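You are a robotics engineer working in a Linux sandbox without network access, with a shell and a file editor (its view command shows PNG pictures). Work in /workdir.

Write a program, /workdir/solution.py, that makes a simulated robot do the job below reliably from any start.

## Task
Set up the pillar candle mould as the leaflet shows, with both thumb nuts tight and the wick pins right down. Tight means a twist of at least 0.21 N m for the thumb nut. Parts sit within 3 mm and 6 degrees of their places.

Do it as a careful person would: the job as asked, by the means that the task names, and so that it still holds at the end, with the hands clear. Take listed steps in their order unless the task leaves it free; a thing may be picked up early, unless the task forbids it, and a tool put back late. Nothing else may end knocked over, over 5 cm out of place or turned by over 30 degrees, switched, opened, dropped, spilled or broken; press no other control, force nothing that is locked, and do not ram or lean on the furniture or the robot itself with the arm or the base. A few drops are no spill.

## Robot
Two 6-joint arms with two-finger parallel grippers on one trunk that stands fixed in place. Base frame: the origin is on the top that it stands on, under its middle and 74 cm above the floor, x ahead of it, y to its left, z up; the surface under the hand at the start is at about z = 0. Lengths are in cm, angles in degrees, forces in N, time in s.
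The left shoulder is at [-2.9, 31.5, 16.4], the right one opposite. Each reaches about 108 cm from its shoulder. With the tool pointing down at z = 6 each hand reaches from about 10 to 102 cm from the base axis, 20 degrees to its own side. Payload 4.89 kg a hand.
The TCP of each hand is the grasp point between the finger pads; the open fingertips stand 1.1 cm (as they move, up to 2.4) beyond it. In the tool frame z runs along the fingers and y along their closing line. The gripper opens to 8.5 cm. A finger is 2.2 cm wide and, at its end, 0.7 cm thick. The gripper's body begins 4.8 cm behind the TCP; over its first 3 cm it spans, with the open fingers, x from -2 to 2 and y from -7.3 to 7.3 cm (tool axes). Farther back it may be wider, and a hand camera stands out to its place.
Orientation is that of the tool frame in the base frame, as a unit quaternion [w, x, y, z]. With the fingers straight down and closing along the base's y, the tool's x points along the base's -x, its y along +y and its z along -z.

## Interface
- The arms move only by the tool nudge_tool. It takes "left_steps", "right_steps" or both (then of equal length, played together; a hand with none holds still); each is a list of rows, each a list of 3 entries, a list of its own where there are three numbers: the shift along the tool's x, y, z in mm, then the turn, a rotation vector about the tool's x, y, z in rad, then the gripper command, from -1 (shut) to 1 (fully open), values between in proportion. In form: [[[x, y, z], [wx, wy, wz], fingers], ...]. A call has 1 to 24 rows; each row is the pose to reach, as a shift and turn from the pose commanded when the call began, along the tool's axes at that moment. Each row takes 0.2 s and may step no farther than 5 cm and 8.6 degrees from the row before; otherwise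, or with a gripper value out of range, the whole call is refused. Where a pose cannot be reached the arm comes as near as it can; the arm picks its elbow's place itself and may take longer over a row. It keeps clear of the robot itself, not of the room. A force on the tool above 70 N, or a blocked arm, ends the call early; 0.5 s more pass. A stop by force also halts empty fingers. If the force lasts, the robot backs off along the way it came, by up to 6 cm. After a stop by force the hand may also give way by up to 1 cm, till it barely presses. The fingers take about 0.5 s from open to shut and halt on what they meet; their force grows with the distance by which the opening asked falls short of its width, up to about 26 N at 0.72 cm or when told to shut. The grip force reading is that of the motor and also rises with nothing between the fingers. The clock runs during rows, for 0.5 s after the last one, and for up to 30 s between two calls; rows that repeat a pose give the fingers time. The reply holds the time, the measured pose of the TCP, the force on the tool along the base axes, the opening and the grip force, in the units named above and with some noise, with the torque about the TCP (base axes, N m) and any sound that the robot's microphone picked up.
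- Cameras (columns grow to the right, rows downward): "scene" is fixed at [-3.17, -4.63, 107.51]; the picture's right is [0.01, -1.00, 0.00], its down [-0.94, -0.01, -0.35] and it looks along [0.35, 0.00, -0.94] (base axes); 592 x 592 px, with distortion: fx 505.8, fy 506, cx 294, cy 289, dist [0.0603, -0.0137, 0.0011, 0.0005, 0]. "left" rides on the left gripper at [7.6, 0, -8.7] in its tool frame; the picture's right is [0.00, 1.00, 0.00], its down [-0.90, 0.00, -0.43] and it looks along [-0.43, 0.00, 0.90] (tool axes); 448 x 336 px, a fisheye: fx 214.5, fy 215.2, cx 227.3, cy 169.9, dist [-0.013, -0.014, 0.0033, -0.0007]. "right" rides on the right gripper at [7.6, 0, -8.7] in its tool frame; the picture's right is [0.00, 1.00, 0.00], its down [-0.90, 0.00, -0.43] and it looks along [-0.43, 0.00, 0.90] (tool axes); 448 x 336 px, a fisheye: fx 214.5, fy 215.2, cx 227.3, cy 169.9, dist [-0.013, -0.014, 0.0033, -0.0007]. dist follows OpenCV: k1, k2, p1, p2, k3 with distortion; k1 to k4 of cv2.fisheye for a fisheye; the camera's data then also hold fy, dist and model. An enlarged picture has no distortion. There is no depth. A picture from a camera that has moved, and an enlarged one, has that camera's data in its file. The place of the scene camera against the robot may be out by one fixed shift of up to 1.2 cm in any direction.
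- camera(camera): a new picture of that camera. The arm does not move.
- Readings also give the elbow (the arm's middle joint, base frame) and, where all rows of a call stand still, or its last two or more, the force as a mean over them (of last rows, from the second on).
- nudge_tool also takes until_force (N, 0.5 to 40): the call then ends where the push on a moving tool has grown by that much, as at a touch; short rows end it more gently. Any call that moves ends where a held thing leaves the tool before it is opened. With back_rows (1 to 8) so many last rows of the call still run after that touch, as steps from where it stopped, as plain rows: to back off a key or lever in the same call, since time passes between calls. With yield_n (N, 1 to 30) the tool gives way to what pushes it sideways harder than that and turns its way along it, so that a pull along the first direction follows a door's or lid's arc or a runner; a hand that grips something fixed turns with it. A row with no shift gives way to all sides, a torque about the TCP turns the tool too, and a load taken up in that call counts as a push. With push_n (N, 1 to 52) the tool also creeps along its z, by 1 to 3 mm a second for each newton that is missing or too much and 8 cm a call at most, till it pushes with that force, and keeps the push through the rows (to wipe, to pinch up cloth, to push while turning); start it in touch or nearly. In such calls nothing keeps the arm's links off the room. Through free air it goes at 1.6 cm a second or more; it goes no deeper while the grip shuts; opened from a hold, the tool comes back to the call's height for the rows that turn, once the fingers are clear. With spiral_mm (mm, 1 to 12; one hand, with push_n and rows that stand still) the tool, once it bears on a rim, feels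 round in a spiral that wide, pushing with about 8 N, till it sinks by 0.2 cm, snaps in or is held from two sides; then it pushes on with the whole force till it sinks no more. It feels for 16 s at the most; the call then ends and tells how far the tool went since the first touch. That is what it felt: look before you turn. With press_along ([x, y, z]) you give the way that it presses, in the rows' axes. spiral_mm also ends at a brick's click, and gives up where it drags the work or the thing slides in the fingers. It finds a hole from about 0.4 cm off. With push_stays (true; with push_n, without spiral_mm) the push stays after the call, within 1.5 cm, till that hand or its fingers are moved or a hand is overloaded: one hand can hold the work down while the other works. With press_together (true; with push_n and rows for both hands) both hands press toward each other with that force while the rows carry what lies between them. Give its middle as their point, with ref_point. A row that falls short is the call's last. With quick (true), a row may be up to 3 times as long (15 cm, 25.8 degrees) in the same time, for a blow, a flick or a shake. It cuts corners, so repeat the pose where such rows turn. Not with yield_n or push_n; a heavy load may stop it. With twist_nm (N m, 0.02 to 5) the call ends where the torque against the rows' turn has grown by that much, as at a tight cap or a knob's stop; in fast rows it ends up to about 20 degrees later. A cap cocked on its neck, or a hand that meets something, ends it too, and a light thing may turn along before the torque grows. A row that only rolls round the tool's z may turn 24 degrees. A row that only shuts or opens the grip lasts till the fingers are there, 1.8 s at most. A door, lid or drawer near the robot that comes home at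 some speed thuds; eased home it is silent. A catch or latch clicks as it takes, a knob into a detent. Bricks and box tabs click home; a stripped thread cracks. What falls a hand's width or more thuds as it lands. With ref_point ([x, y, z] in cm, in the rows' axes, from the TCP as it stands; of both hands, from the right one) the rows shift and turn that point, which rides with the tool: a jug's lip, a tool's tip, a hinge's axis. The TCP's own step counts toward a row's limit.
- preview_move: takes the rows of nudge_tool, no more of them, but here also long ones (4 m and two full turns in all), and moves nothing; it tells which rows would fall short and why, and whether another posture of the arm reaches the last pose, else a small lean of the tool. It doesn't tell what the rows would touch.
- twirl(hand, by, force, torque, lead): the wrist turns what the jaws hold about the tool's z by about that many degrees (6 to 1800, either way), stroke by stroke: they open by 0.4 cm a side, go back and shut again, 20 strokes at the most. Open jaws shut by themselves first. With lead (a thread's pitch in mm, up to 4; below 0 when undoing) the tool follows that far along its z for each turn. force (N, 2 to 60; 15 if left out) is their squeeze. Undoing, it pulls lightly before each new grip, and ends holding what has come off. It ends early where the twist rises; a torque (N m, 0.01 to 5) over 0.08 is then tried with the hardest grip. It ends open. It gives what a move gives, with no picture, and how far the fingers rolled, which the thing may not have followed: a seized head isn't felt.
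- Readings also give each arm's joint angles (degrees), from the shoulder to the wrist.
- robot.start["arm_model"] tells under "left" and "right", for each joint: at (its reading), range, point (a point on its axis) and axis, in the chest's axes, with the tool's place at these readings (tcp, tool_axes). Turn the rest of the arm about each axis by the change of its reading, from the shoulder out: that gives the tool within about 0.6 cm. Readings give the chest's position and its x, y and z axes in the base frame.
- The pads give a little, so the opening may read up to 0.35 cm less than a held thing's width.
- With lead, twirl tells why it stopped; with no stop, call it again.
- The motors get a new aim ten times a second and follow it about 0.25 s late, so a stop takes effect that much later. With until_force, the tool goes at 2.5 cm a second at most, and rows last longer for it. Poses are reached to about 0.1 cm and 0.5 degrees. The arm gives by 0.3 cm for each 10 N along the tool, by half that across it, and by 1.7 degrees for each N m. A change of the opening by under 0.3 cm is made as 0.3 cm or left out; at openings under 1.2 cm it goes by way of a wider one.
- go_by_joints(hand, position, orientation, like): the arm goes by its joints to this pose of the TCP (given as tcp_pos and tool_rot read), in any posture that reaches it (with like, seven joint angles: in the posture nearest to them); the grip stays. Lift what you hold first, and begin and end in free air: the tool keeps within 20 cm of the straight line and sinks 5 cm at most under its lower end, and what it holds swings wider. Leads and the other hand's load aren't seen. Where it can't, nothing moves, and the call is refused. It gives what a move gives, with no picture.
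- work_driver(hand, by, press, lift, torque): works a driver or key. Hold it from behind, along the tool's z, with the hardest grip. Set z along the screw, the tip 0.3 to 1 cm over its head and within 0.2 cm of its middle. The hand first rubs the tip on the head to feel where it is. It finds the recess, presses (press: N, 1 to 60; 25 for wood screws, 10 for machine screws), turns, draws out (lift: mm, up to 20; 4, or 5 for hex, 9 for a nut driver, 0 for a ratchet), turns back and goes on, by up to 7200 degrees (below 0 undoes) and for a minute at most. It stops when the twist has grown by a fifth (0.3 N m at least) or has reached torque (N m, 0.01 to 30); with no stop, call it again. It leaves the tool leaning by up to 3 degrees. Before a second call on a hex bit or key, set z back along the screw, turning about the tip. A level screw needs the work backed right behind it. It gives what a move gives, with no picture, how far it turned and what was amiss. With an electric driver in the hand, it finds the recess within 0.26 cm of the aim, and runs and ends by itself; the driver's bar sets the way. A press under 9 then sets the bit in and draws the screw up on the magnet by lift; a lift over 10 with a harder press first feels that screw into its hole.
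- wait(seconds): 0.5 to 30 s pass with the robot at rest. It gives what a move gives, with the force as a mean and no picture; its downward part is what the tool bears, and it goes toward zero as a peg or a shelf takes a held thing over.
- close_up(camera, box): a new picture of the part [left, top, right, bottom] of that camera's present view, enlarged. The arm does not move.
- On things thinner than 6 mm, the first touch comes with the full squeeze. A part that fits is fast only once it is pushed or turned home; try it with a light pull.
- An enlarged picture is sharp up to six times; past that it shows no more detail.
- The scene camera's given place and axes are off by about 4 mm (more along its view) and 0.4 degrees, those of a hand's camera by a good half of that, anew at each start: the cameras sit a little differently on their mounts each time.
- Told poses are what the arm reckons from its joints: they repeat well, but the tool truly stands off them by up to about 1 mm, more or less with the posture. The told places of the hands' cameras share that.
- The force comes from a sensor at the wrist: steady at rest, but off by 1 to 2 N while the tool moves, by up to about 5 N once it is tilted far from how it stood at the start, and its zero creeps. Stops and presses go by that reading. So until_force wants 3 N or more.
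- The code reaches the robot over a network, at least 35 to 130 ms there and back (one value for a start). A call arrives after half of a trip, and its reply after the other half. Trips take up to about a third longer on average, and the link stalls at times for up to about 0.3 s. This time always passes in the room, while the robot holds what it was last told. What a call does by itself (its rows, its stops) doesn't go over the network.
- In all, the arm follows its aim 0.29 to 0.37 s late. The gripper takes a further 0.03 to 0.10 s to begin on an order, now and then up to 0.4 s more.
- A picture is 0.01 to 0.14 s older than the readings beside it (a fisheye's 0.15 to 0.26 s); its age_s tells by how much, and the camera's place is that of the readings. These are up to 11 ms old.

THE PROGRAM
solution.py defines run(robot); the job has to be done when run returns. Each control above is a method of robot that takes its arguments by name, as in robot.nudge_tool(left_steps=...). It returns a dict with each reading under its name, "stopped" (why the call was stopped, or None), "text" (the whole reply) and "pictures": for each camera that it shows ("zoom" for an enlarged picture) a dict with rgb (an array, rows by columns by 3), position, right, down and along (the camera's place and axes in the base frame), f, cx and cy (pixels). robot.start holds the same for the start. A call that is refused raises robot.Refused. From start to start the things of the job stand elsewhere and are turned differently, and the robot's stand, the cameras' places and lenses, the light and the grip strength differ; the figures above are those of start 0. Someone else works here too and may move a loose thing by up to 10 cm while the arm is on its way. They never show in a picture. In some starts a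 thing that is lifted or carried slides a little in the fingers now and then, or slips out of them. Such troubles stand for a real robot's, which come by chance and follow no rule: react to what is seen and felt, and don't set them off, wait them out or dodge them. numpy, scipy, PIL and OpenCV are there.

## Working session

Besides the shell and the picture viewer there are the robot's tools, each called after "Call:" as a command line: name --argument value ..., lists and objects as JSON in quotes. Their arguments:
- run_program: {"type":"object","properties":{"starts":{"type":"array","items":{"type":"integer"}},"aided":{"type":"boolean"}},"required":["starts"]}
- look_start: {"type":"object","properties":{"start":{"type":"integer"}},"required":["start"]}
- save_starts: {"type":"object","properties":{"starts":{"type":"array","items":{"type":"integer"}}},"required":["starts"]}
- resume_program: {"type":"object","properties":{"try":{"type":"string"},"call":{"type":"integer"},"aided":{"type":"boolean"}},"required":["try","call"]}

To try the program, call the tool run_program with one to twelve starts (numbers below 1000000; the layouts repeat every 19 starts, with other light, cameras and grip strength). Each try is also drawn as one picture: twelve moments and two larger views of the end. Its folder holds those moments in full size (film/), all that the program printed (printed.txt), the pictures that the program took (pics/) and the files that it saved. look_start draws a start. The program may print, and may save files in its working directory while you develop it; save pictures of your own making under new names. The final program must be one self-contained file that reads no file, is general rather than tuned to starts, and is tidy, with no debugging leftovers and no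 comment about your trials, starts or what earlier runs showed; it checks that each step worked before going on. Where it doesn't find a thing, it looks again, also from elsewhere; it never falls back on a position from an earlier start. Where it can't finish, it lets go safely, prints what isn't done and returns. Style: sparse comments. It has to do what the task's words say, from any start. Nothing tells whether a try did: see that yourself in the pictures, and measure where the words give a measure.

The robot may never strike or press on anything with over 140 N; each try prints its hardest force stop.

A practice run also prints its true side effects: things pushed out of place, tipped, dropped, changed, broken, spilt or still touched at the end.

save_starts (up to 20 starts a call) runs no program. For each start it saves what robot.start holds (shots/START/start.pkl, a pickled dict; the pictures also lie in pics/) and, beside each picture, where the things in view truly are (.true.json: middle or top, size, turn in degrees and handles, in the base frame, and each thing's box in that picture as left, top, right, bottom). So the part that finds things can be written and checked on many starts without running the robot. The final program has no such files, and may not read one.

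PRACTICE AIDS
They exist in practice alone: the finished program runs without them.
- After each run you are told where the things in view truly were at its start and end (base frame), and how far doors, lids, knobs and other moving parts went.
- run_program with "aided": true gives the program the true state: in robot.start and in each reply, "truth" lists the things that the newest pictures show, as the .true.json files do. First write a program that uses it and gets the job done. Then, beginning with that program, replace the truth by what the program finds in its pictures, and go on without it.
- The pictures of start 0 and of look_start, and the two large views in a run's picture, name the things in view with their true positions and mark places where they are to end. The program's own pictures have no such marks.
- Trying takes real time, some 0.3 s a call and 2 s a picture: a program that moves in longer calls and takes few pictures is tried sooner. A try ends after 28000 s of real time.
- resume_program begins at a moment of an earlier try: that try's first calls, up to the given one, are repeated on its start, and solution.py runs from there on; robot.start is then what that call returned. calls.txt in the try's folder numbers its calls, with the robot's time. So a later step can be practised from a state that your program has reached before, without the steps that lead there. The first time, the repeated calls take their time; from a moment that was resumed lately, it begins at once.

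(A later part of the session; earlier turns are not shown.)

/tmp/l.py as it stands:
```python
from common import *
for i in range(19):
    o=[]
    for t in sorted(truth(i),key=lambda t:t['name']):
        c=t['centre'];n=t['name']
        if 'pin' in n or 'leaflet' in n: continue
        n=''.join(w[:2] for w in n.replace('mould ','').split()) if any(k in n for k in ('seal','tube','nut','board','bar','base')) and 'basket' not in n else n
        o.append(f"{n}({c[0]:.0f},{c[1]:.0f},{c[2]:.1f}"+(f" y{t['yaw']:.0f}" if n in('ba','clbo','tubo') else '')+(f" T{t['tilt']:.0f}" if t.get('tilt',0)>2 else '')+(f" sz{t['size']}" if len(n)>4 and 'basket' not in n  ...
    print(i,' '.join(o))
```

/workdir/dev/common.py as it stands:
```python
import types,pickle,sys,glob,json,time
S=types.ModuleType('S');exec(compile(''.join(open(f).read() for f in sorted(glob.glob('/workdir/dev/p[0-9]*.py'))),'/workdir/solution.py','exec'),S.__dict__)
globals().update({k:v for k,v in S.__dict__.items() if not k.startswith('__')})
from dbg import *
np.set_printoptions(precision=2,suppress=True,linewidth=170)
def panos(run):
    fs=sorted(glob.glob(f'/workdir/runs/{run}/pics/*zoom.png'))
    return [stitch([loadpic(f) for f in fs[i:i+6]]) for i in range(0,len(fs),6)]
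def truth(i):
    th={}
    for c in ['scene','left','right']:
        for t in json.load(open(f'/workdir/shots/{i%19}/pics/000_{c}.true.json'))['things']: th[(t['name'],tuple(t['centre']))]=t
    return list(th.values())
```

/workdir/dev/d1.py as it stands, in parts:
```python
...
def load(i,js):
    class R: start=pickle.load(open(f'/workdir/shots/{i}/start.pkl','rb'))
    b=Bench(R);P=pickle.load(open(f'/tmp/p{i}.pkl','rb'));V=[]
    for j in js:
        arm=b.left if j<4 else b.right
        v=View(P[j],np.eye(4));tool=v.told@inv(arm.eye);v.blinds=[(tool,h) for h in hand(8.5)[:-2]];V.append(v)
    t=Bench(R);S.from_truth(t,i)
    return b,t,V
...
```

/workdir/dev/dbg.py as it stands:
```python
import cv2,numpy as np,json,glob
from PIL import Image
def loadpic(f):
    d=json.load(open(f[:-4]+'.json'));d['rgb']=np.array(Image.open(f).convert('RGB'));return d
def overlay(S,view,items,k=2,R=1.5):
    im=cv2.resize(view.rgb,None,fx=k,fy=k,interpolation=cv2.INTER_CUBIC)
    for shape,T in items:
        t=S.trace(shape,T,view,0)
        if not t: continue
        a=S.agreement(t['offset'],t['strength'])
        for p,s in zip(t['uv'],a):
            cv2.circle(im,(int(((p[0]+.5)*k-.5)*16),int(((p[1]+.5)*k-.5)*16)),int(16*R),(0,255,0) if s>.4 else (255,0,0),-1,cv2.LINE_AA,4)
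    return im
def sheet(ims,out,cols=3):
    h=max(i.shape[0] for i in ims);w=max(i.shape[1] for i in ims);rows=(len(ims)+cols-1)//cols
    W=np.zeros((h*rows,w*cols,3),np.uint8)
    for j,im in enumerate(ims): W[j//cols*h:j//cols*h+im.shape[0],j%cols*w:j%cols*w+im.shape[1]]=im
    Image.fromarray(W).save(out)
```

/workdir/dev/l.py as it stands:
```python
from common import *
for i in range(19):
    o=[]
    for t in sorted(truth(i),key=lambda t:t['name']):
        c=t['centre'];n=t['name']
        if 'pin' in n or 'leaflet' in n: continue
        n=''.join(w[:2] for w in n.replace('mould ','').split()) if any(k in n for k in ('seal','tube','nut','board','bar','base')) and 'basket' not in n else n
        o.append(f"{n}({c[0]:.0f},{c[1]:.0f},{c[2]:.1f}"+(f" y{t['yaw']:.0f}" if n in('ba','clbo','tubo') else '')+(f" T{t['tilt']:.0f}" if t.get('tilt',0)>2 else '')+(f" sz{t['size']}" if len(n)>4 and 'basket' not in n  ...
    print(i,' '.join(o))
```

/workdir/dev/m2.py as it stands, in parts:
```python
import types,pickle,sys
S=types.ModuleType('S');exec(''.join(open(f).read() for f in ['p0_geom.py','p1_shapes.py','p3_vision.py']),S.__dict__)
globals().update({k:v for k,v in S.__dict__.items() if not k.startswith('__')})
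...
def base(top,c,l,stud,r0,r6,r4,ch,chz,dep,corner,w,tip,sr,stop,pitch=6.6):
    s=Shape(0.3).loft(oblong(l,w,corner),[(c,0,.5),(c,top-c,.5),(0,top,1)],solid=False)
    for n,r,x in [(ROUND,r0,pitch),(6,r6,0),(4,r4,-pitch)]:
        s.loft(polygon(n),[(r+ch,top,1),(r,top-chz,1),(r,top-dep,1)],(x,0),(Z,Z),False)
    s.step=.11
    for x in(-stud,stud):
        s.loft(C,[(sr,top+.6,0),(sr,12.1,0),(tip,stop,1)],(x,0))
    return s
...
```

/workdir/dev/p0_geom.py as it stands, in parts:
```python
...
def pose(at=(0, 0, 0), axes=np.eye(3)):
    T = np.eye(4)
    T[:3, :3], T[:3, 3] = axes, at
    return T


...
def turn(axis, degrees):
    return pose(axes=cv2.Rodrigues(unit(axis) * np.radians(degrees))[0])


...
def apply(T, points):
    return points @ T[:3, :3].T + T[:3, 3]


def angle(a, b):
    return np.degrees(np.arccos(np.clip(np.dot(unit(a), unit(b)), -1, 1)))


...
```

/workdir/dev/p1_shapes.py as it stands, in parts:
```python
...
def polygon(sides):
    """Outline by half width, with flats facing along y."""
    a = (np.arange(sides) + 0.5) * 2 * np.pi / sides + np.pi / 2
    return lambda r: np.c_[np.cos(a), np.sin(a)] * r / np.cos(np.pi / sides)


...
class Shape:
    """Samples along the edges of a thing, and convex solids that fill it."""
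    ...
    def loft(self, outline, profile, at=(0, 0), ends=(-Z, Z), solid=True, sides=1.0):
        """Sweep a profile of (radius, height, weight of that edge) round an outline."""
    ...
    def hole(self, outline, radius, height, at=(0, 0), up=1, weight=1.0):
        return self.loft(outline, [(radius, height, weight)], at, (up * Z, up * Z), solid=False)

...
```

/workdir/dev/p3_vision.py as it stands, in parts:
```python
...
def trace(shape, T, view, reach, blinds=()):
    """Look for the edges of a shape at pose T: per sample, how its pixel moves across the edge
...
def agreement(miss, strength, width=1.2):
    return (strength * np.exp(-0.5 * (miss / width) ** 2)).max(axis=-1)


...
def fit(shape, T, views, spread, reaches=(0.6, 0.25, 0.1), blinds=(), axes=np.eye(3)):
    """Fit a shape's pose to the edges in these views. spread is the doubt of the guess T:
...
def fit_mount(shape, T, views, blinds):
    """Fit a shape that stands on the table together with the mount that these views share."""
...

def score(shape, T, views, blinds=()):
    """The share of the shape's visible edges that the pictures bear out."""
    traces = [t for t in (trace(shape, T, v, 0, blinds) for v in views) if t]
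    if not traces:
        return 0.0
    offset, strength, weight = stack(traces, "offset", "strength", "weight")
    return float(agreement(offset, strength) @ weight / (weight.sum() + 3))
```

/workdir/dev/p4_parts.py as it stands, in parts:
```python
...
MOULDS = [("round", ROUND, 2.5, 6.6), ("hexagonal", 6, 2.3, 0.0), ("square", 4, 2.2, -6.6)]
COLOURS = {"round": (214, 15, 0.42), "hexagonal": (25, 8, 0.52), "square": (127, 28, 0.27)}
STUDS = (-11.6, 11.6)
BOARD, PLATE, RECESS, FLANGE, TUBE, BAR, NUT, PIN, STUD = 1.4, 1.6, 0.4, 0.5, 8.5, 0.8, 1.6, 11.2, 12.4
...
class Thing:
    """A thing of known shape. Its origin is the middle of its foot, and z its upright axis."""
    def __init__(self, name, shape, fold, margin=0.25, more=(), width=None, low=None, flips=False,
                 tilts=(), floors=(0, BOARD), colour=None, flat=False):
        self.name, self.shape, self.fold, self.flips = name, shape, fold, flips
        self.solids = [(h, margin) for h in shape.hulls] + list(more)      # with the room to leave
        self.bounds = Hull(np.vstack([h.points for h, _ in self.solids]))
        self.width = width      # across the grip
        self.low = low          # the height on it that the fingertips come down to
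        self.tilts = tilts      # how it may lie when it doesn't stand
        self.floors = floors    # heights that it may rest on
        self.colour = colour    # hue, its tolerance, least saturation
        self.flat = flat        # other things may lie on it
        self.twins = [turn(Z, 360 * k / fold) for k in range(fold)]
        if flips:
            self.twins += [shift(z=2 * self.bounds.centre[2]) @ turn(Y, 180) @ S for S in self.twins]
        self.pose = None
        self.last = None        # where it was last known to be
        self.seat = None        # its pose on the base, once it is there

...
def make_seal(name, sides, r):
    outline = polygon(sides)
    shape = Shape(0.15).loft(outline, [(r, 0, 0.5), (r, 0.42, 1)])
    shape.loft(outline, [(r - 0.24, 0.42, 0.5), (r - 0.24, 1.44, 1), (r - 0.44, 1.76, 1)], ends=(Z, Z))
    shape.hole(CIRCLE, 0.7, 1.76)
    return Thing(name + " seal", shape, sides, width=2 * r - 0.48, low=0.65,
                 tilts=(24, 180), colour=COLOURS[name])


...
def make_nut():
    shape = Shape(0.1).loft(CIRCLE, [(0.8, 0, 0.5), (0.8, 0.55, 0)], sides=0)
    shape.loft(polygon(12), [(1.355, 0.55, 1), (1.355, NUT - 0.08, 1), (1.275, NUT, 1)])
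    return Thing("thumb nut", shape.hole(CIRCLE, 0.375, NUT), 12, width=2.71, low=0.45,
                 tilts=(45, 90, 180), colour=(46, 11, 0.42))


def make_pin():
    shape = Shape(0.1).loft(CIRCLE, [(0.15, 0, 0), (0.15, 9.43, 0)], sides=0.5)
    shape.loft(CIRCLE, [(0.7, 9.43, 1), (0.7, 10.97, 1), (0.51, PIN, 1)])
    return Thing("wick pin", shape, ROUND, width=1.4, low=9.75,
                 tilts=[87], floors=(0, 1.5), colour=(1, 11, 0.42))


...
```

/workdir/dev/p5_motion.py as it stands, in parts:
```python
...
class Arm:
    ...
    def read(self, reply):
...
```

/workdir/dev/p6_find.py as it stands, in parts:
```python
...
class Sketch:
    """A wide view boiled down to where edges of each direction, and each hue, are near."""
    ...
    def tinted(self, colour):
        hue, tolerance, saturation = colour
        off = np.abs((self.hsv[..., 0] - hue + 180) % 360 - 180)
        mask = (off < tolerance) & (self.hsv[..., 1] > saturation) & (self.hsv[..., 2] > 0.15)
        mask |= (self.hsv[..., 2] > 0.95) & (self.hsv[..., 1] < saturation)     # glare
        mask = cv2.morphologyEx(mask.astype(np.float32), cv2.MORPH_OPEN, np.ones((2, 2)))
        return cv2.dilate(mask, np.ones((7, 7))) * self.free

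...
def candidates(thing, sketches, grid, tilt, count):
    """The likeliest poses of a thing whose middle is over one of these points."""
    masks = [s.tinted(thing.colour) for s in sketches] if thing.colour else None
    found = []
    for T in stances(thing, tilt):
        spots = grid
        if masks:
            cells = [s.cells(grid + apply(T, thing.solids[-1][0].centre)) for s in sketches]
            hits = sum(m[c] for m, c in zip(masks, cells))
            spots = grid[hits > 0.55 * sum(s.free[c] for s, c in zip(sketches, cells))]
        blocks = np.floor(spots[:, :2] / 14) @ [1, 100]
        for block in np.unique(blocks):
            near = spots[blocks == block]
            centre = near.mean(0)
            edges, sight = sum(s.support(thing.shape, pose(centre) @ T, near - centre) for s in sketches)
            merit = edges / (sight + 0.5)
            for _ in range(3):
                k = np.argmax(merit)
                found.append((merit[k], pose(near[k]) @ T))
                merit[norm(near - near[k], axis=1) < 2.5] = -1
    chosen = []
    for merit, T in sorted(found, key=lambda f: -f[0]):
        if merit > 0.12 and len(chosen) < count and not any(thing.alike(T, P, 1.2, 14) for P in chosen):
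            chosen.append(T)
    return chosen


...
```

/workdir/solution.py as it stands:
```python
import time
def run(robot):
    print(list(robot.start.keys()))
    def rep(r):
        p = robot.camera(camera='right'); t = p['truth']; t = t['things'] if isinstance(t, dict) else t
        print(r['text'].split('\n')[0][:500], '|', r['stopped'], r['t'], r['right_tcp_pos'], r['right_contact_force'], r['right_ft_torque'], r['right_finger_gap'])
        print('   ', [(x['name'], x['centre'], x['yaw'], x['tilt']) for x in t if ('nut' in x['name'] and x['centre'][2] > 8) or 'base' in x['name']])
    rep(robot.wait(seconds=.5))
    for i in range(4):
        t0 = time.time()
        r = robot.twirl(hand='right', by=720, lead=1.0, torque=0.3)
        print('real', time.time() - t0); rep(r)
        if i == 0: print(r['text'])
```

```bash
cd /workdir/dev; sed -i "s/sz{t\['size'\]}/sz{t.get('size_cm',t.get('dims',''))}/" l.py; python3 l.py; python3 -c "
from common import *
for t in truth(0)[:30]: print(t)" | cut -c1-260
```

```text
0 clba(36,-20,3.0) clbo(36,-28,2.5 y-90) hetu(36,32,5.7) hese(48,41,2.3) ba(33,-1,6.2 y141) napkin(36,-52,1.6 sz) rotu(18,17,4.3) rose(24,30,2.3) sqtu(36,41,5.7) sqse(46,31,2.3) thnu(26,-30,2.2) thnu(39,-28,2.2)
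1 clba(30,-19,3.0) clbo(31,-27,2.5 y-89) hetu(41,25,5.7) hese(32,19,2.3) ba(29,0,6.2 y-140) napkin(31,-52,1.6 sz) rotu(15,18,4.3) rose(22,33,2.3) sqtu(30,50,2.2 T90) sqse(34,29,2.3) thnu(23,-28,2.2) thnu(34,-27,2.2)
2 clba(31,-30,3.0) clbo(31,-38,2.5 y-90) hetu(30,23,5.7) hese(31,14,2.3) ba(32,-9,6.2 y60) rotu(13,27,4.3) rose(14,14,0.9) sqtu(43,30,5.7) sqse(40,11,2.3) thnu(24,-38,2.2) thnu(34,-38,2.2) tubo(31,20,0.7 y-90)
3 clba(30,-17,3.0) hetu(32,41,5.7) hese(29,31,2.3) laundry basket(59,42,4.5) ba(25,-1,6.2 y-166) napkin(31,-52,1.6 sz) purple t-shirt(59,42,3.9 sz) rotu(22,39,5.7) rose(15,24,2.1 T34) sqtu(38,31,5.7) sqse(41,23,2.3) thnu(23,-25,2.2) thnu(33,-24,2.2)
4 clba(35,-24,3.0) clbo(35,-32,2.5 y-91) hetu(36,32,5.7) hese(33,21,2.3) ba(35,-4,6.2 y-140) napkin(36,-57,1.6 sz) rotu(19,37,4.3) rose(17,26,0.9) sqtu(44,28,5.7) sqse(41,17,2.3) thnu(28,-32,2.2) thnu(38,-32,2.2)
5 clba(31,-20,3.0) clbo(31,-28,2.5 y-90) hetu(34,36,5.7) hese(38,28,2.3) ba(28,0,6.2 y-85) napkin(31,-52,1.6 sz) rotu(19,40,5.7) rose(16,26,2.0 T29) sqtu(42,50,2.2 T90) sqse(40,17,1.8 T18) thnu(24,-28,2.2) thnu(34,-28,2.2)
6 clba(33,-6,3.0) hetu(37,44,5.7) hese(32,54,1.8 T25) ba(34,17,6.2 y-13) napkin(36,-42,1.6 sz) rotu(18,46,4.3) rose(18,34,0.9) sqtu(47,29,5.7) sqse(32,30,2.3) thnu(27,-15,2.2) thnu(37,-14,2.2) tubo(36,40,0.7 y-90)
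7 clba(31,-20,3.0) clbo(31,-28,2.5 y-90) hetu(29,35,5.7) hese(29,27,2.3) ba(25,-1,6.2 y151) napkin(31,-52,1.6 sz) rotu(24,48,2.5 T90) rose(20,34,2.3) sqtu(31,12,2.2 T90) sqse(43,34,2.3) thnu(24,-28,2.2) thnu(34,-28,2.2)
8 clba(31,-30,3.0) hetu(30,24,5.7) hese(24,34,1.9 T26) ba(26,-7,6.2 y165) napkin(31,-62,1.6 sz) rotu(14,27,4.3) rose(27,12,2.3) sqtu(36,32,5.7) sqse(38,10,2.3) thnu(24,-38,2.2) thnu(34,-38,2.2) tubo(31,20,0.7 y-90)
9 clba(31,-20,3.0) clbo(31,-28,2.5 y-90) hetu(31,36,5.7) hese(31,28,2.3) ba(25,0,6.2 y-143) napkin(31,-52,1.6 sz) rotu(19,37,5.7) rose(18,32,2.3) sqtu(38,42,5.7) sqse(40,21,2.3) thnu(21,-30,2.2) thnu(34,-28,2.2)
10 clba(30,-13,3.0) clbo(30,-21,2.5 y-93) hetu(39,36,5.7) hese(35,23,2.1 T32) ba(30,3,6.2 y-159) napkin(31,-47,1.6 sz) rotu(14,24,4.3) rose(18,34,2.3) sqtu(33,55,2.2 T90) sqse(42,30,2.3) thnu(23,-21,2.2) thnu(33,-21,2.2)
11 clba(36,-24,3.0) clbo(36,-32,2.5 y-90) hetu(36,25,5.7) hese(35,17,2.3) ba(32,-2,6.2 y-96) napkin(36,-57,1.6 sz) rotu(18,31,4.3) rose(22,19,2.3) sqtu(47,27,5.7) sqse(42,13,2.0 T29) thnu(27,-33,2.2) thnu(39,-32,2.2)
12 clba(34,-17,3.0) clbo(35,-25,2.5 y-87) hetu(35,36,5.7) hese(38,22,2.3) ba(35,2,6.2 y154) napkin(36,-52,1.6 sz) rotu(23,39,5.7) rose(17,27,0.9) sqtu(48,49,2.2 T90) sqse(46,29,2.3) thnu(28,-26,2.2) thnu(38,-25,2.2)
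13 clba(34,-22,3.0) clbo(34,-30,2.5 y-89) hetu(39,30,5.7) hese(35,17,2.3) ba(34,-1,6.2 y8) napkin(36,-57,1.6 sz) rotu(20,30,5.7) rose(18,16,0.9) sqtu(46,12,5.7) sqse(46,29,2.3) thnu(25,-33,2.2) thnu(37,-30,2.2)
14 clba(34,-21,3.0) clbo(34,-29,2.5 y-89) hetu(32,21,5.7) hese(48,28,2.3) ba(31,-4,6.2 y-167) napkin(36,-57,1.6 sz) rotu(17,30,2.5 T90) rose(20,20,1.6 T18) sqtu(35,44,2.2 T90) sqse(42,21,2.3) thnu(27,-29,2.2) thnu(37,-29,2.2)
15 clba(35,-24,3.0) clbo(34,-32,2.5 y-90) hetu(36,31,5.7) hese(38,16,2.3) ba(37,-4,6.2 y116) napkin(36,-57,1.6 sz) rotu(16,30,2.5 T90) rose(26,25,2.3) sqtu(42,29,5.7) sqse(46,36,2.3) thnu(28,-32,2.2) thnu(38,-32,2.2)
16 clba(31,-14,3.0) clbo(31,-22,2.5 y-90) hetu(30,47,5.7) hese(39,22,1.9 T25) ba(25,2,6.2 y3) napkin(31,-47,1.6 sz) rotu(15,54,2.5 T90) rose(16,32,2.1 T34) sqtu(28,26,5.7) sqse(40,30,2.3) thnu(22,-26,2.2) thnu(34,-22,2.2)
17 clba(36,-30,3.0) clbo(36,-38,2.5 y-90) hetu(47,23,5.7) hese(46,9,2.3) ba(29,-4,6.2 y-170) napkin(36,-62,1.6 sz) rotu(29,31,5.7) rose(23,18,2.3) sqtu(34,13,5.7) sqse(43,33,2.1 T24) thnu(29,-38,2.2) thnu(39,-38,2.2)
18 clba(32,-22,3.0) clbo(33,-30,2.5 y-80) hetu(40,25,5.7) hese(31,15,2.3) ba(34,4,6.2 y-176) napkin(36,-57,1.6 sz) rotu(27,34,5.7) rose(18,25,0.9) sqtu(45,37,5.7) sqse(40,16,2.3) thnu(26,-31,2.2) thnu(36,-29,2.2)
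{'name': 'mould base', 'centre': [33.0, -1.2, 6.2], 'size': [27.0, 9.0, 12.4], 'yaw': 141.0, 'tilt': 0, 'foot_top_z': [0.0, 12.4], 'box': [353, 50, 462, 185]}
{'name': 'round seal', 'centre': [24.1, 29.5, 2.3], 'size': [5.0, 5.0, 1.8], 'yaw': 164.0, 'tilt': 0, 'foot_top_z': [1.4, 3.2]}
{'name': 'round mould tube', 'centre': [18.4, 17.1, 4.3], 'size': [5.0, 5.0, 8.5], 'yaw': 43.0, 'tilt': 0, 'foot_top_z': [0.0, 8.5], 'box': [437, 68, 454, 96]}
{'name': 'wick pin', 'centre': [31.7, -34.9, 7.2], 'size': [1.4, 1.4, 11.2], 'yaw': -90.0, 'tilt': 1, 'foot_top_z': [1.6, 12.8], 'box': [283, 104, 306, 119]}
{'name': 'hexagonal seal', 'centre': [47.6, 40.6, 2.3], 'size': [5.3, 4.6, 1.8], 'yaw': 97.0, 'tilt': 0, 'foot_top_z': [1.4, 3.2], 'box': [455, 171, 462, 185]}
{'name': 'hexagonal mould tube', 'centre': [35.7, 32.2, 5.7], 'size': [5.3, 4.6, 8.5], 'yaw': 149.0, 'tilt': 0, 'foot_top_z': [1.4, 9.9], 'box': [455, 137, 462, 156]}
{'name': 'wick pin', 'centre': [37.7, -34.9, 7.2], 'size': [1.4, 1.4, 11.2], 'yaw': -90.0, 'tilt': 1, 'foot_top_z': [1.6, 12.8], 'box': [281, 139, 300, 162]}
{'name': 'square seal', 'centre': [46.3, 31.3, 2.3], 'size': [4.4, 4.4, 1.8], 'yaw': -116.0, 'tilt': 0, 'foot_top_z': [1.4, 3.2], 'box': [446, 166, 456, 183]}
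{'name': 'square mould tube', 'centre': [36.2, 41.0, 5.7], 'size': [4.4, 4.4, 8.5], 'yaw': 164.0, 'tilt': 0, 'foot_top_z': [1.4, 9.9]}
{'name': 'wick pin', 'centre': [43.7, -34.9, 7.2], 'size': [1.4, 1.4, 11.2], 'yaw': -90.0, 'tilt': 1, 'foot_top_z': [1.6, 12.8], 'box': [277, 171, 294, 200]}
{'name': 'clamp bar', 'centre': [35.8, -19.5, 3.0], 'size': [25.6, 2.0, 0.8], 'yaw': 0.0, 'tilt': 0, 'foot_top_z': [2.6, 3.4], 'box': [328, 58, 377, 189]}
{'name': 'thumb nut', 'centre': [26.5, -30.4, 2.2], 'size': [2.8, 2.8, 1.6], 'yaw': 149.0, 'tilt': 0, 'foot_top_z': [1.4, 3.0], 'box': [299, 65, 317, 84]}
{'name': 'thumb nut', 'centre': [38.8, -27.5, 2.2], 'size': [2.8, 2.8, 1.6], 'yaw': 90.0, 'tilt': 0, 'foot_top_z': [1.4, 3.0], 'box': [309, 135, 324, 151]}
{'name': 'napkin', 'centre': [35.8, -51.8, 1.6], 'corners': [[28.2, -57.3, 0.1], [45.5, -58.1, 0.1], [44.4, -43.9, 0.6], [32.1, -39.5, 0.3]], 'top_z': 5.4, 'own_corners': [[33.5, -56.1, 0.1], [28.0, -50.7, 0.4], [31.8, -40.6, 2.8], [45.5, -58.1, 0.1]], 'lies_o
{'name': 'clamp board', 'centre': [35.8, -27.5, 2.5], 'size': [24.0, 28.0, 4.9], 'yaw': -90.0, 'tilt': 0, 'foot_top_z': [0.0, 4.9], 'box': [247, 44, 384, 193]}
{'name': 'mould leaflet', 'centre': [62.2, -1.9, 13.3], 'size': [42.0, 19.3, 26.5], 'yaw': -91.0, 'tilt': 0, 'foot_top_z': [0.0, 26.5], 'box': [288, 185, 462, 345]}
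```

```bash
cd /workdir/dev; grep -n "twirl\|rolled" -r ../runs/013_start0/printed.txt | cut -c1-400 | head -12; cat ../runs/013_start0/solution.py | head -20; cat > /tmp/l2.py <<'E'
from common import *
for i in range(19):
    th=truth(i);b=[t for t in th if t['name']=='clamp board']
    if not b: continue
    B=inv(pose(b[0]['centre'])@turn(Z,b[0]['yaw']+90))
    print(i,sorted(tuple(apply(B,np.array(t['centre']))[:2].round(1).tolist()) for t in th if t['name'] in('wick pin','clamp bar')))
E
cp /tmp/l2.py l2.py; python3 l2.py
```

```text
28:fingers rolled: 720.0
import time
def run(robot):
    print(list(robot.start.keys()))
    def rep(r):
        p = robot.camera(camera='right'); t = p['truth']; t = t['things'] if isinstance(t, dict) else t
        print(r['text'].split('\n')[0][:500], '|', r['stopped'], r['t'], r['right_tcp_pos'], r['right_contact_force'], r['right_ft_torque'], r['right_finger_gap'])
        print('   ', [(x['name'], x['centre'], x['yaw'], x['tilt']) for x in t if ('nut' in x['name'] and x['centre'][2] > 8) or 'base' in x['name']])
    rep(robot.wait(seconds=.5))
    for i in range(4):
        t0 = time.time()
        r = robot.twirl(hand='right', by=720, lead=1.0, torque=0.3)
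        print('real', time.time() - t0); rep(r)
        if i == 0: print(r['text'])
0 [(-4.1, -7.4), (0.0, 8.0), (1.9, -7.4), (7.9, -7.4)]
1 [(-4.0, -7.5), (-0.1, 8.0), (1.9, -7.5), (8.0, -7.4)]
2 [(-4.1, -7.5), (0.0, 8.0), (1.9, -7.5), (7.9, -7.5)]
4 [(-4.2, -7.5), (-0.0, 8.0), (1.8, -7.5), (7.8, -7.5)]
5 [(-4.1, -7.5), (0.0, 8.0), (1.9, -7.5), (7.9, -7.5)]
7 [(-4.1, -7.4), (0.0, 8.0), (1.9, -7.4), (7.9, -7.4)]
9 [(-4.1, -7.4), (0.0, 8.0), (1.9, -7.4), (7.9, -7.4)]
10 [(-4.1, -7.4), (-0.0, 8.0), (1.9, -7.5), (7.9, -7.5)]
11 [(-4.1, -7.4), (0.0, 8.0), (1.9, -7.4), (7.9, -7.4)]
12 [(-4.1, -7.4), (-0.1, 8.0), (1.9, -7.4), (7.9, -7.3)]
13 [(-4.1, -7.4), (0.1, 8.0), (1.9, -7.4), (7.9, -7.5)]
14 [(-4.1, -7.4), (0.0, 8.0), (1.9, -7.4), (7.9, -7.5)]
15 [(-4.1, -7.5), (0.1, 8.0), (1.9, -7.5), (7.9, -7.5)]
16 [(-4.1, -7.4), (0.0, 8.0), (1.9, -7.4), (7.9, -7.4)]
17 [(-4.1, -7.4), (0.0, 8.0), (1.9, -7.4), (7.9, -7.4)]
18 [(-4.1, -7.5), (-0.0, 8.0), (1.9, -7.4), (7.9, -7.4)]
```

```bash
cd /workdir/dev; cat > d3.py <<'E'
from d1 import *
ims=[]
for i in map(int,sys.argv[1:]):
    b,t,V=load(i,(0,1,2));fit_mount(b.base.shape,t.base.pose,V[:3],[])
    for v in V[1:]:
        ims.append(cv2.resize(v.rgb,(760,int(760*v.rgb.shape[0]/v.rgb.shape[1])),interpolation=cv2.INTER_AREA))
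sheet(ims,'/tmp/a.png',2)
E
python3 d3.py 1 16
```

```text
(no output)
```

View /tmp/a.png

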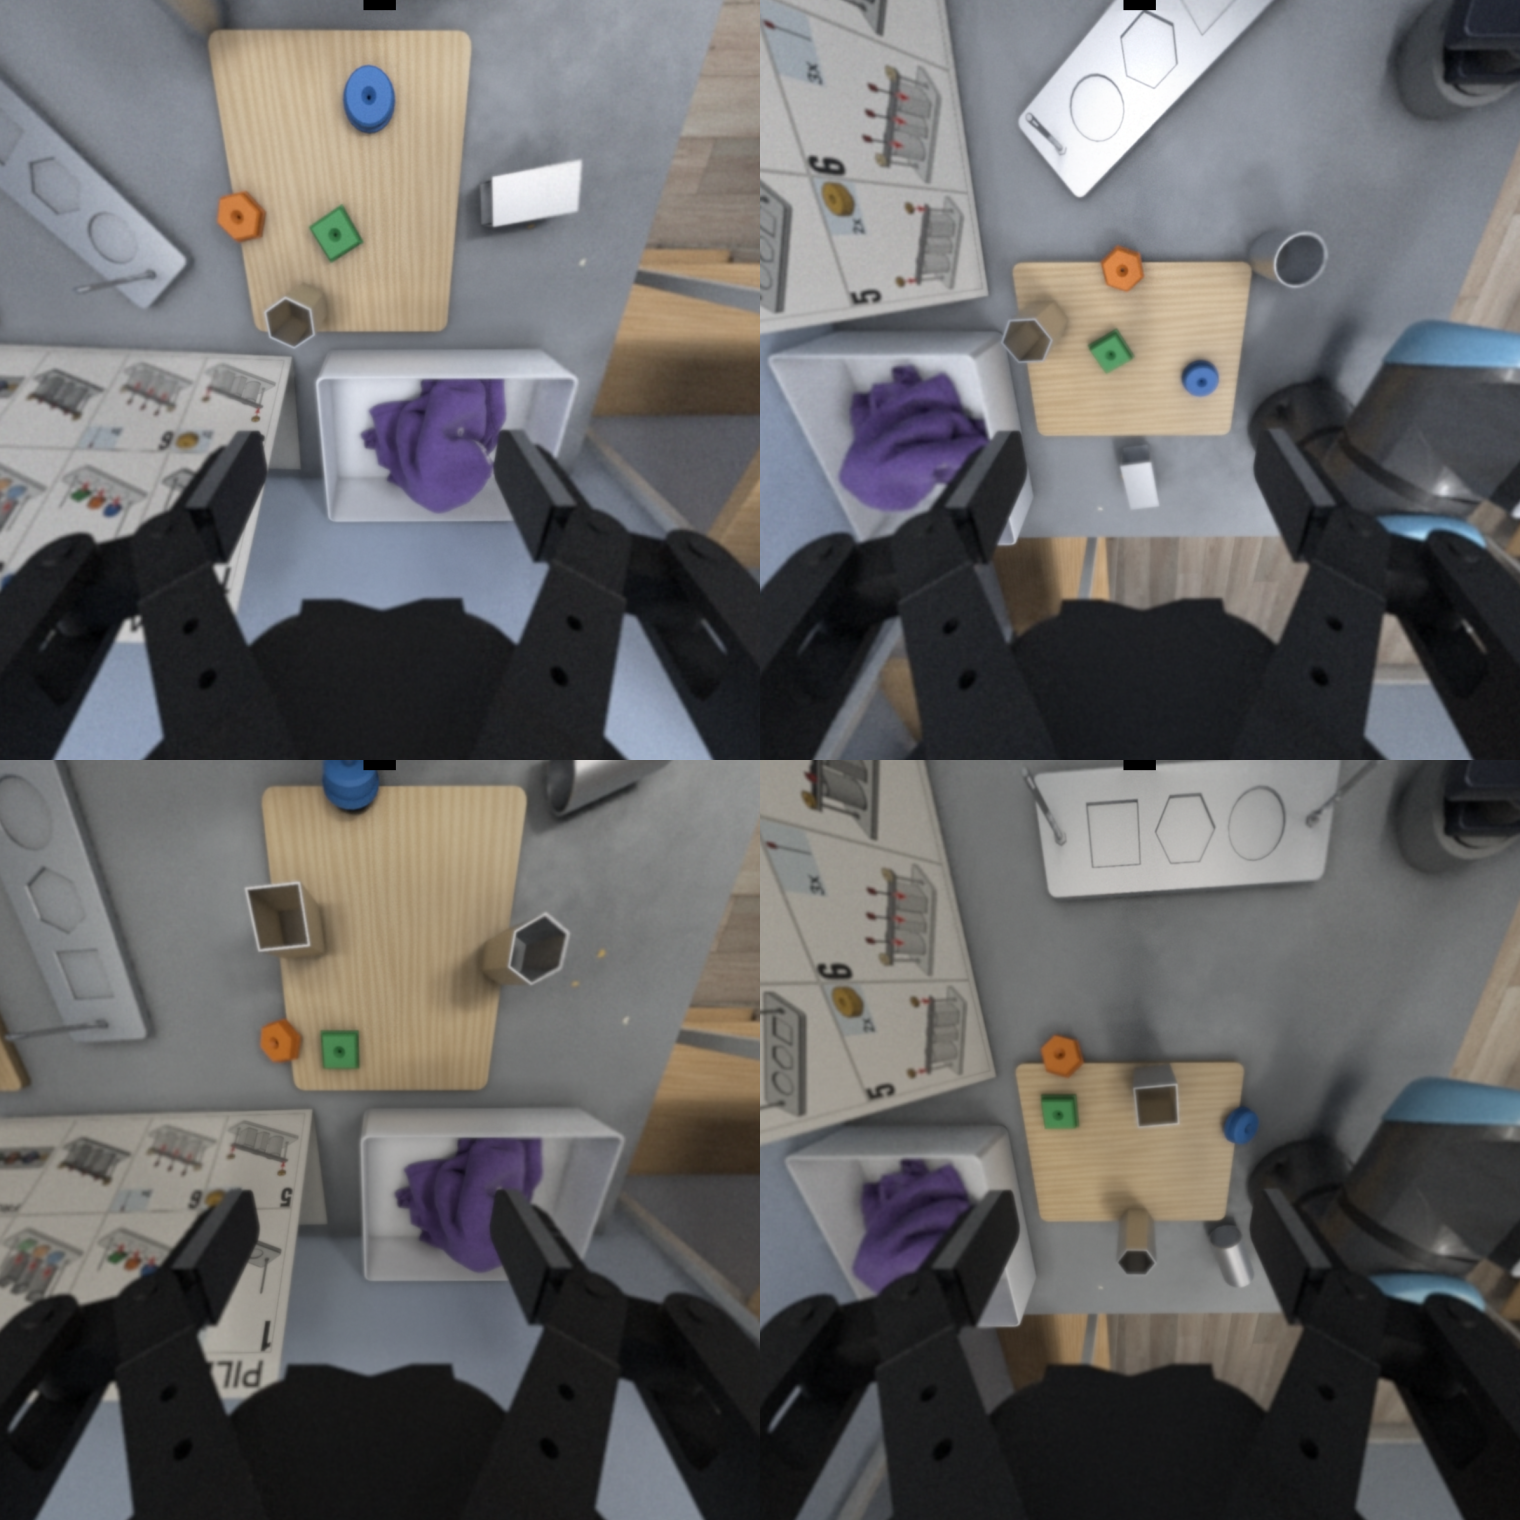

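```bash
cd /workdir/dev; python3 - <<'E'
import re
s=open('p4_parts.py').read()
s=s.replace('''                 tilts=(), floors=(0, BOARD), colour=None, flat=False):
        self.name, self.shape, self.fold, self.flips = name, shape, fold, flips
''','''                 tilts=(), floors=(0, BOARD), colour=None, flat=False, distant=None):
        self.name, self.shape, self.fold, self.flips = name, shape, fold, flips
        self.distant = distant or shape     # how it looks from afar
''')
s=s.replace('''    outline = polygon(sides)
    shape = Shape(0.21).loft(outline, [(r, 0, 1), (r, TUBE, 1)], sides=0.5)
    shape.hole(outline, r - 0.17, TUBE).hole(outline, r - 0.17, 0, up=-1)
    return Thing(name + " tube", shape, sides, width=2 * r, low=5.4, flips=True, tilts=[90])
''','''    outline = polygon(sides)
    near, far = [Shape(0.21).loft(outline, [(r + blur, 0, 1), (r + blur, TUBE, 1)], sides=0.5)
                 .hole(outline, r - 0.17 - blur, TUBE).hole(outline, r - 0.17 - blur, 0, up=-1)
                 for blur in (0, 0.06)]
    return Thing(name + " tube", near, sides, width=2 * r, low=5.4, flips=True, tilts=[90], distant=far)
''')
open('p4_parts.py','w').write(s)
s=open('p3_vision.py').read()
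s=s[:s.index('def score(')]+'''def score(shape, T, views, blinds=(), slack=0.0):
    """The share of the shape's visible edges that the pictures bear out.
    Each picture may be off by slack pixels."""
    traces = [t for t in (trace(shape, T, v, 0, blinds) for v in views) if t]
    shifts = np.unique(slack * np.mgrid[-1:1.1:0.5, -1:1.1:0.5].reshape(2, -1).T, axis=0)
    borne = [max(agreement(t["offset"] - (t["normal"] @ s)[:, None], t["strength"]) @ t["weight"] for s in shifts)
             for t in traces]
    return float(sum(borne) / (sum(t["weight"].sum() for t in traces) + 3))
'''
open('p3_vision.py','w').write(s)
s=open('p6_find.py').read()
s=s.replace('thing.shape','thing.distant')
s=s.replace('''        mask |= (self.hsv[..., 2] > 0.95) & (self.hsv[..., 1] < saturation)     # glare
''','''        if shiny:
            mask |= (self.hsv[..., 2] > 0.95) & (self.hsv[..., 1] < saturation)
''').replace("hue, tolerance, saturation = colour","hue, tolerance, saturation, shiny = colour")
open('p6_find.py','w').write(s)
s=open('p4_parts.py').read()
s=s.replace('''COLOURS = {"round": (214, 15, 0.42), "hexagonal": (25, 8, 0.52), "square": (127, 28, 0.27)}''','''COLOURS = {"round": (214, 15, 0.42, False), "hexagonal": (25, 8, 0.52, False), "square": (127, 28, 0.27, False)}''').replace("(46, 11, 0.42)","(46, 11, 0.42, True)").replace("(1, 11, 0.42)","(1, 11, 0.42, False)").replace("# hue, its tolerance, least saturation","# hue, its tolerance, least saturation, whether it glares")
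open('p4_parts.py','w').write(s)
E
cat > d4.py <<'E'
from d1 import *
grid0=np.mgrid[8:56:.6,0:64:.6,:1].reshape(3,-1).T
for i in map(int,sys.argv[1:]):
    b,t,V=load(i,(0,1,2));fit_mount(b.base.shape,t.base.pose,V[:3],[])
    K=[Sketch(v) for v in V[:3]];t0=time.time()
    for th in t.tubes:
        o=[]
        for tilt in (0,90):
            for T in candidates(th,K,grid0,tilt,8):
                sp=(.5,.5,.5,5,5,8)
                T,q=fit(th.distant,T,V,sp,(.8,.4,.15));T,q=fit(th.distant,T,V,sp,(.4,.15))
                qs=[score(th.distant,T,[v],(),1.5) for v in V]
                o.append((score(th.distant,T,V,(),1.5),q,norm(apply(T,th.bounds.centre)-th.middle),angle(T[:3,2],Z),apply(T,th.bounds.centre),qs))
        o.sort(key=lambda x:-x[0])
        tr=[x for x in o if x[2]<.7][:1];fa=[x for x in o if x[2]>=.7][:2]
        f=lambda x:f'{x[0]:.2f}({x[1]:.2f}) d{x[2]:.1f} t{x[3]:.0f} {x[4].round().astype(int)} {(np.array(x[5])*100).astype(int)}'
        print(i,th.name[:3],'TRUE',*map(f,tr),' FALSE',*map(f,fa),flush=True)
E
(python3 d4.py 0 1 3 5 7 > /tmp/o1 & python3 d4.py 10 12 14 15 16 > /tmp/o2; wait); cat /tmp/o1 /tmp/o2
```

```text
0 rou TRUE 0.65(0.61) d0.2 t0 [18 17  4] [65 54 70]  FALSE 0.42(0.40) d23.0 t2 [36 32  5] [35 40 47] 0.41(0.40) d23.0 t2 [36 32  5] [35 40 46]
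0 hex TRUE 0.67(0.67) d0.2 t1 [36 32  6] [61 69 68]  FALSE 0.34(0.34) d23.2 t1 [18 17  4] [29 31 38] 0.31(0.31) d23.2 t0 [18 17  4] [33 23 33]
0 squ TRUE 0.59(0.59) d0.3 t2 [36 41  6] [22 74 55]  FALSE 0.40(0.40) d23.5 t90 [51 59  4] [ 0 52  1] 0.38(0.38) d24.2 t90 [51 60  2] [ 0 50  2]
1 rou TRUE 0.53(0.51) d0.3 t0 [14 18  4] [32 12 64]  FALSE 0.45(0.45) d36.8 t86 [32 50  3] [ 0 18 60] 0.44(0.41) d38.4 t88 [32 52  3] [ 0 31 50]
1 hex TRUE 0.52(0.52) d0.2 t1 [41 25  6] [31 66 60]  FALSE 0.38(0.31) d29.3 t87 [31 53  2] [ 0 28 43] 0.35(0.35) d27.1 t91 [30 50  2] [ 0 37 31]
1 squ TRUE 0.60(0.60) d0.2 t90 [30 50  2] [ 0 67 51]  FALSE 0.38(0.38) d2.3 t85 [32 49  3] [ 0 25 44] 0.38(0.38) d2.3 t85 [32 49  2] [ 0 25 44]
3 rou TRUE 0.60(0.60) d0.1 t2 [22 39  6] [19 62 60]  FALSE 0.43(0.41) d37.8 t93 [34  3  2] [30 58 24] 0.39(0.38) d39.6 t82 [42  5  2] [62  6 31]
3 hex TRUE 0.57(0.56) d0.1 t2 [32 41  6] [26 72 48]  FALSE 0.55(0.55) d0.8 t7 [32 42  5] [27 76 41] 0.40(0.39) d2.0 t1 [32 42  4] [29 28 49]
3 squ TRUE 0.55(0.53) d0.1 t1 [38 31  6] [39 71 55]  FALSE 0.39(0.39) d28.4 t93 [33  3  2] [35 50 16] 0.37(0.34) d28.2 t91 [34  3  3] [21 50 17]
5 rou TRUE 0.66(0.64) d0.2 t0 [19 40  6] [ 0 54 74]  FALSE 0.53(0.53) d0.9 t3 [18 41  5] [ 0 27 74] 0.49(0.43) d30.7 t99 [27 11  1] [41 41 61]
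5 hex TRUE 0.65(0.64) d0.2 t0 [34 36  6] [53 70 66]  FALSE 0.46(0.43) d26.4 t93 [27 11  1] [36 53 44] 0.39(0.39) d15.8 t1 [19 40  6] [ 0 29 48]
5 squ TRUE 0.62(0.61) d0.2 t90 [42 50  2] [62 71 50]  FALSE 0.50(0.50) d2.9 t92 [39 49  2] [55 35 54] 0.43(0.42) d2.3 t93 [40 50  2] [29 26 54]
7 rou TRUE 0.57(0.55) d0.2 t91 [23 49  2] [ 0 57 55]  FALSE 0.47(0.46) d8.4 t94 [31 45  3] [ 7 25 60] 0.46(0.46) d37.6 t91 [31 12  2] [53 28 63]
7 hex TRUE 0.59(0.58) d0.2 t0 [29 35  6] [39 56 69]  FALSE 0.41(0.40) d23.3 t90 [32 12  2] [47 26 54] 0.40(0.40) d15.2 t90 [23 48  3] [ 0 44 35]
7 squ TRUE 0.72(0.71) d0.1 t90 [31 12  2] [74 61 88]  FALSE 0.47(0.47) d41.4 t105 [17 50  1] [ 0 58 25] 0.41(0.40) d36.0 t98 [23 46  2] [ 0 55 13]
10 rou TRUE 0.65(0.63) d0.4 t1 [14 24  4] [53 10 75]  FALSE 0.64(0.62) d0.8 t2 [14 24  4] [52  6 75] 0.54(0.45) d37.8 t93 [31 57  3] [ 0 61 44]
10 hex TRUE 0.61(0.59) d0.0 t0 [39 36  6] [60 68 53]  FALSE 0.39(0.38) d27.4 t2 [14 24  4] [28 25 42] 0.38(0.37) d26.9 t2 [15 23  6] [33 15 43]
10 squ TRUE 0.63(0.63) d0.2 t90 [33 55  2] [ 0 73 52]  FALSE 0.53(0.43) d2.8 t93 [31 57  2] [ 0 57 46] 0.51(0.51) d20.0 t90 [52 60  4] [ 0 55 34]
12 rou TRUE 0.64(0.63) d0.1 t2 [23 39  6] [30 59 69]  FALSE 0.42(0.40) d11.9 t1 [35 36  5] [36 41 43] 0.42(0.41) d11.9 t2 [35 36  6] [43 39 41]
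12 hex TRUE 0.63(0.62) d0.1 t1 [35 36  6] [46 76 63]  FALSE 0.38(0.38) d11.8 t0 [23 39  6] [18 28 46] 0.38(0.38) d11.9 t1 [23 39  6] [15 28 47]
12 squ TRUE 0.50(0.49) d0.1 t90 [48 49  2] [45 53 45]  FALSE 0.38(0.37) d48.2 t86 [27  5  2] [14 65 11] 0.35(0.34) d14.7 t90 [47 64  3] [ 0 47  1]
14 rou TRUE 0.62(0.60) d0.1 t91 [17 30  3] [59 60 63]  FALSE 0.50(0.50) d24.1 t94 [34 47  3] [ 1 31 60] 0.50(0.50) d24.1 t94 [34 47  3] [ 1 31 60]
14 hex TRUE 0.71(0.71) d0.1 t1 [32 21  6] [73 63 73]  FALSE 0.51(0.51) d18.5 t90 [17 30  2] [49 41 58] 0.46(0.44) d40.5 t90 [34 61  3] [ 0 28 56]
14 squ TRUE 0.66(0.65) d0.1 t90 [35 44  2] [62 74 60]  FALSE 0.51(0.49) d22.8 t91 [49 63  1] [ 0 37 68] 0.49(0.45) d22.2 t91 [49 62  2] [ 0 34 69]
15 rou TRUE 0.57(0.57) d0.1 t90 [16 30  3] [56 54 55]  FALSE 0.45(0.45) d44.8 t90 [48 61  2] [ 0 59  2] 0.39(0.38) d20.4 t3 [36 31  5] [33 41 41]
15 hex TRUE 0.65(0.65) d0.1 t0 [36 31  6] [60 72 61]  FALSE 0.49(0.49) d20.2 t90 [16 30  3] [52 40 53] 0.49(0.46) d20.4 t90 [16 30  2] [55 39 51]
15 squ TRUE 0.59(0.59) d0.1 t0 [42 29  6] [47 66 61]  FALSE 0.45(0.44) d35.2 t90 [49 63  1] [ 0 26 69] 0.45(0.44) d35.6 t90 [49 63  1] [ 0 25 69]
16 rou TRUE 0.49(0.49) d0.3 t90 [15 54  2] [ 0 47 49]  FALSE 0.80(0.75) d5.8 t90 [10 53  4] [ 0  0 80] 0.79(0.74) d6.3 t90 [ 9 55  2] [ 0  0 79]
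16 hex TRUE 0.56(0.54) d0.5 t1 [30 48  5] [ 0 67 44]  FALSE 0.82(0.82) d21.7 t91 [ 9 53  3] [ 0  0 81] 0.53(0.53) d23.3 t91 [ 9 55  2] [ 0  0 52]
16 squ TRUE 0.60(0.60) d0.1 t1 [28 26  6] [42 70 70]  FALSE 0.63(0.63) d34.0 t91 [ 9 54  2] [ 0  0 63] 0.53(0.51) d0.8 t7 [28 27  5] [47 53 60]
```

```bash
cd /workdir; grep -v "watch\|grip change" runs/012_start0/log.txt | cut -c1-170 | head -90; cut -c1-330 runs/013_start0/printed.txt | grep -v "^left\|^right\|^chest" | head -30
```

```text
[20 18s] #1 mount left mould base (32.94,-1.27,0.00) yaw -39.2 tilt 0.0 q=0.82 moved [0.09 0.21] err [-0.06 -0.07  0.  ] ('mount', array([ 0.06,  0.09,  0.11, -0.17, -0.0
[20 18s] take round seal 0.5937289437436809 10
[29 32s] gap 4.08 [0.  0.  3.1]
[30 34s] put round seal 1.1564600812276349
[51 51s] off [0.03 0.01 0.75] [-1.1  0.2  0.2]
[52 52s]     nudge_tool {'until_force': 6.0} -> stopped in row 5 (left hand): the force on the tool changed by as much as was asked; the commanded pose now lies on the ro
[52 52s] felt [-0.03 -0.02  0.17] [0.4 0.2 1.2]
[53 54s]     nudge_tool {'push_n': 15} -> None |   
[53 54s] pressed [ 0.03 -0.01 -0.  ] [-2.9  3.5 16.5]
[54 56s] opened [37.9  -5.43  4.29] [ 0.7 -0.1  1. ]
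[57 59s] take hexagonal seal 0.01805446486805573 0
[67 78s] gap 3.56 [-1.2  0.3  0.9]
[68 79s] put hexagonal seal 0.001913597201388506
[88 91s] off [-0.03  0.06  0.69] [-0.8  0.4 -0.2]
[89 93s]     nudge_tool {'until_force': 6.0} -> stopped in row 5 (left hand): the force on the tool changed by as much as was asked; the commanded pose now lies on the ro
[89 93s] felt [-0.02  0.02  0.08] [-0.1  0.6  0.7]
[90 95s]     nudge_tool {'push_n': 15} -> None |   
[90 95s] pressed [-0.01 -0.01  0.06] [-5.3  3.  16.1]
[91 96s] opened [32.89 -1.14  4.23] [-0.8 -0.3 -0.3]
[94 99s] take square seal 0.03967429833628949 0
[103 111s] gap 3.76 [-0.8  0.4 -0.1]
[104 113s] put square seal 0.017181622408073582
[124 124s] off [-0.03 -0.04  0.66] [-0.8  0.2 -0.4]
[125 126s]     nudge_tool {'until_force': 6.0} -> stopped in row 4 (left hand): the force on the tool changed by as much as was asked; the commanded pose now lies on the 
[125 126s] felt [0.   0.01 0.34] [-1.   1.   0.2]
[126 127s]     nudge_tool {'push_n': 15} -> None |   
[126 127s] pressed [-0.02 -0.04  0.06] [-3.8  3.1 14.2]
[127 129s] opened [27.82  2.92  4.2 ] [-0.2 -0.3  0.2]
[130 132s] take round tube 0.0002376672728364726 0
[139 144s] gap 4.96 [-0.9  0.2 -0.3]
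[140 146s] put round tube 0.02163582458931096
[157 159s] off [0.03 0.08 1.7 ] [-0.9 -0.2 -1. ]
[158 162s]     nudge_tool {'until_force': 6.0} -> stopped in row 9 (left hand): the force on the tool changed by as much as was asked; the commanded pose now lies on the 
[158 162s] felt [ 0.03 -0.04  0.02] [ 0.1 -0.3  1. ]
[159 164s]     nudge_tool {'push_n': 15} -> None |   
[159 164s] pressed [ 0.06 -0.04  0.01] [-0.7  2.3 14.7]
[160 165s] opened [38.14 -5.46  9.19] [-0.3 -0.3  0.6]
[163 168s] take hexagonal tube 0.02131010394002497 0
[172 181s] gap 4.6 [-0.3  0.3 -0.2]
[173 183s] put hexagonal tube 0.014773082957845962
[189 194s] off [-0.01 -0.02  1.74] [-0.4  0.6 -0.6]
[190 196s]     nudge_tool {'until_force': 6.0} -> stopped in row 9 (left hand): the force on the tool changed by as much as was asked; the commanded pose now lies on the 
[190 196s] felt [ 0.03 -0.03  0.09] [-0.4 -0.6  0.7]
[191 198s]     nudge_tool {'push_n': 15} -> None |   
[191 198s] pressed [ 0.06 -0.04  0.06] [-3.3 -0.6 15.6]
[192 199s] opened [32.99 -1.19  9.2 ] [-0.3  0.1  0.3]
[195 202s] take square tube 0.07261780986689786 0
[204 216s] gap 4.4 [-0.8 -0.1  1.1]
[205 217s] put square tube 0.0053753237822824484
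[221 228s] off [ 0.01 -0.    1.74] [-0.4  0.3 -0.7]
[222 230s]     nudge_tool {'until_force': 6.0} -> stopped in row 9 (left hand): the force on the tool changed by as much as was asked; the commanded pose now lies on the 
[222 230s] felt [-0.05 -0.03  0.09] [-1.   0.   1.1]
[223 232s]     nudge_tool {'push_n': 15} -> None |   
[223 232s] pressed [-0.03 -0.05  0.06] [-3.4  2.8 14.1]
[224 234s] opened [27.86  2.92  9.27] [-1.2  0.   0.6]
[247 259s] #44 mount right mould base (33.05,-1.11,-0.01) yaw -39.3 tilt 0.1 q=0.74 moved [0.16 0.11] err [ 0.05  0.08 -0.01] ('mount', array([-0.14, -0.3 ,  0.12, -0.01,
[247 259s] take clamp bar 0.011410730308008044 0
[258 273s] gap 2.0 [-1.  -0.2  0.9]
[259 275s] put clamp bar 1.6344129365927706
[277 284s] off [ 0.04 -0.01  2.52] [-0.7  0.2  0. ]
[278 288s]     nudge_tool {'until_force': 6.0} -> stopped in row 12 (right hand): the force on the tool changed by as much as was asked; the commanded pose now lies on th
[278 288s] felt [0.02 0.02 0.07] [-0.5  0.   0.7]
[279 289s]     nudge_tool {'push_n': 8} -> None |   
[279 289s] pressed [0.03 0.02 0.06] [-2.2 -1.3  8.3]
[280 291s] opened [33.05 -1.13 12.71] [-0.7  0.4  0.6]
[284 294s] take thumb nut 0.27059741717318964 0
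[293 307s] gap 2.72 [-1.   0.1  0.5]
[294 308s] put thumb nut 0.04340876204443489
[306 319s] off [-0.03  0.    1.82] [-0.9 -0.2  0.2]
[307 321s]     nudge_tool {'until_force': 6.0} -> stopped in row 8 (right hand): the force on the tool changed by as much as was asked; the commanded pose now lies on the
[307 321s] felt [-0.02  0.04  0.35] [-0.8  0.6  0.6]
[307 321s] ready to twirl
['stopped', 'text', 't', 'left_tcp_pos', 'left_tool_rot', 'left_contact_force', 'left_ft_torque', 'left_finger_gap', 'left_finger_force', 'left_joint angles', 'left_elbow', 'right_tcp_pos', 'right_tool_rot', 'right_contact_force', 'right_ft_torque', 'right_finger_gap', 'right_finger_force', 'right_joint angles', 'right_elbow', "
t: 322.3 | None 322.3 [24.07, 6.23, 14.4] [-0.7, 4.0, 0.1] [-0.03, -0.15, 0.0] 2.72
    [('mould base', [33.0, -1.2, 6.2], 141.0, 0), ('thumb nut', [23.9, 6.1, 12.4], -115.0, 0)]
real 160.49832797050476
t: 373.4 | None 373.4 [23.92, 6.01, 14.14] [-1.0, 0.2, 0.1] [-0.03, -0.15, 0.02] 4.16
    [('mould base', [32.9, -1.2, 6.2], 141.0, 0), ('thumb nut', [23.9, 6.1, 12.2], -115.0, 0)]
t: 373.4
fingers rolled: 720.0
strokes: 6
real 147.84706354141235
t: 424.9 | None 424.9 [23.94, 6.03, 14.08] [-0.6, 0.1, 0.2] [-0.01, -0.09, 0.02] 4.16
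    [('mould base', [32.9, -1.2, 6.2], 141.0, 0), ('thumb nut', [23.9, 6.1, 12.0], -115.0, 0)]
real 152.1716330051422
t: 475.3 | None 475.3 [23.93, 5.97, 13.95] [-0.2, 0.5, 0.3] [-0.07, -0.04, 0.01] 4.16
    [('mould base', [32.9, -1.2, 6.2], 141.0, 0), ('thumb nut', [23.9, 6.0, 11.8], -115.0, 0)]
real 165.14745163917542
t: 533.8 | the twist at the wrist rose to the torque asked for 533.8 [23.9, 6.05, 13.75] [-0.3, 0.0, 0.0] [-0.02, -0.06, 0.02] 4.16
    [('mould base', [32.9, -1.2, 6.2], 141.0, 0), ('thumb nut', [23.9, 6.1, 11.6], -87.0, 0)]
```

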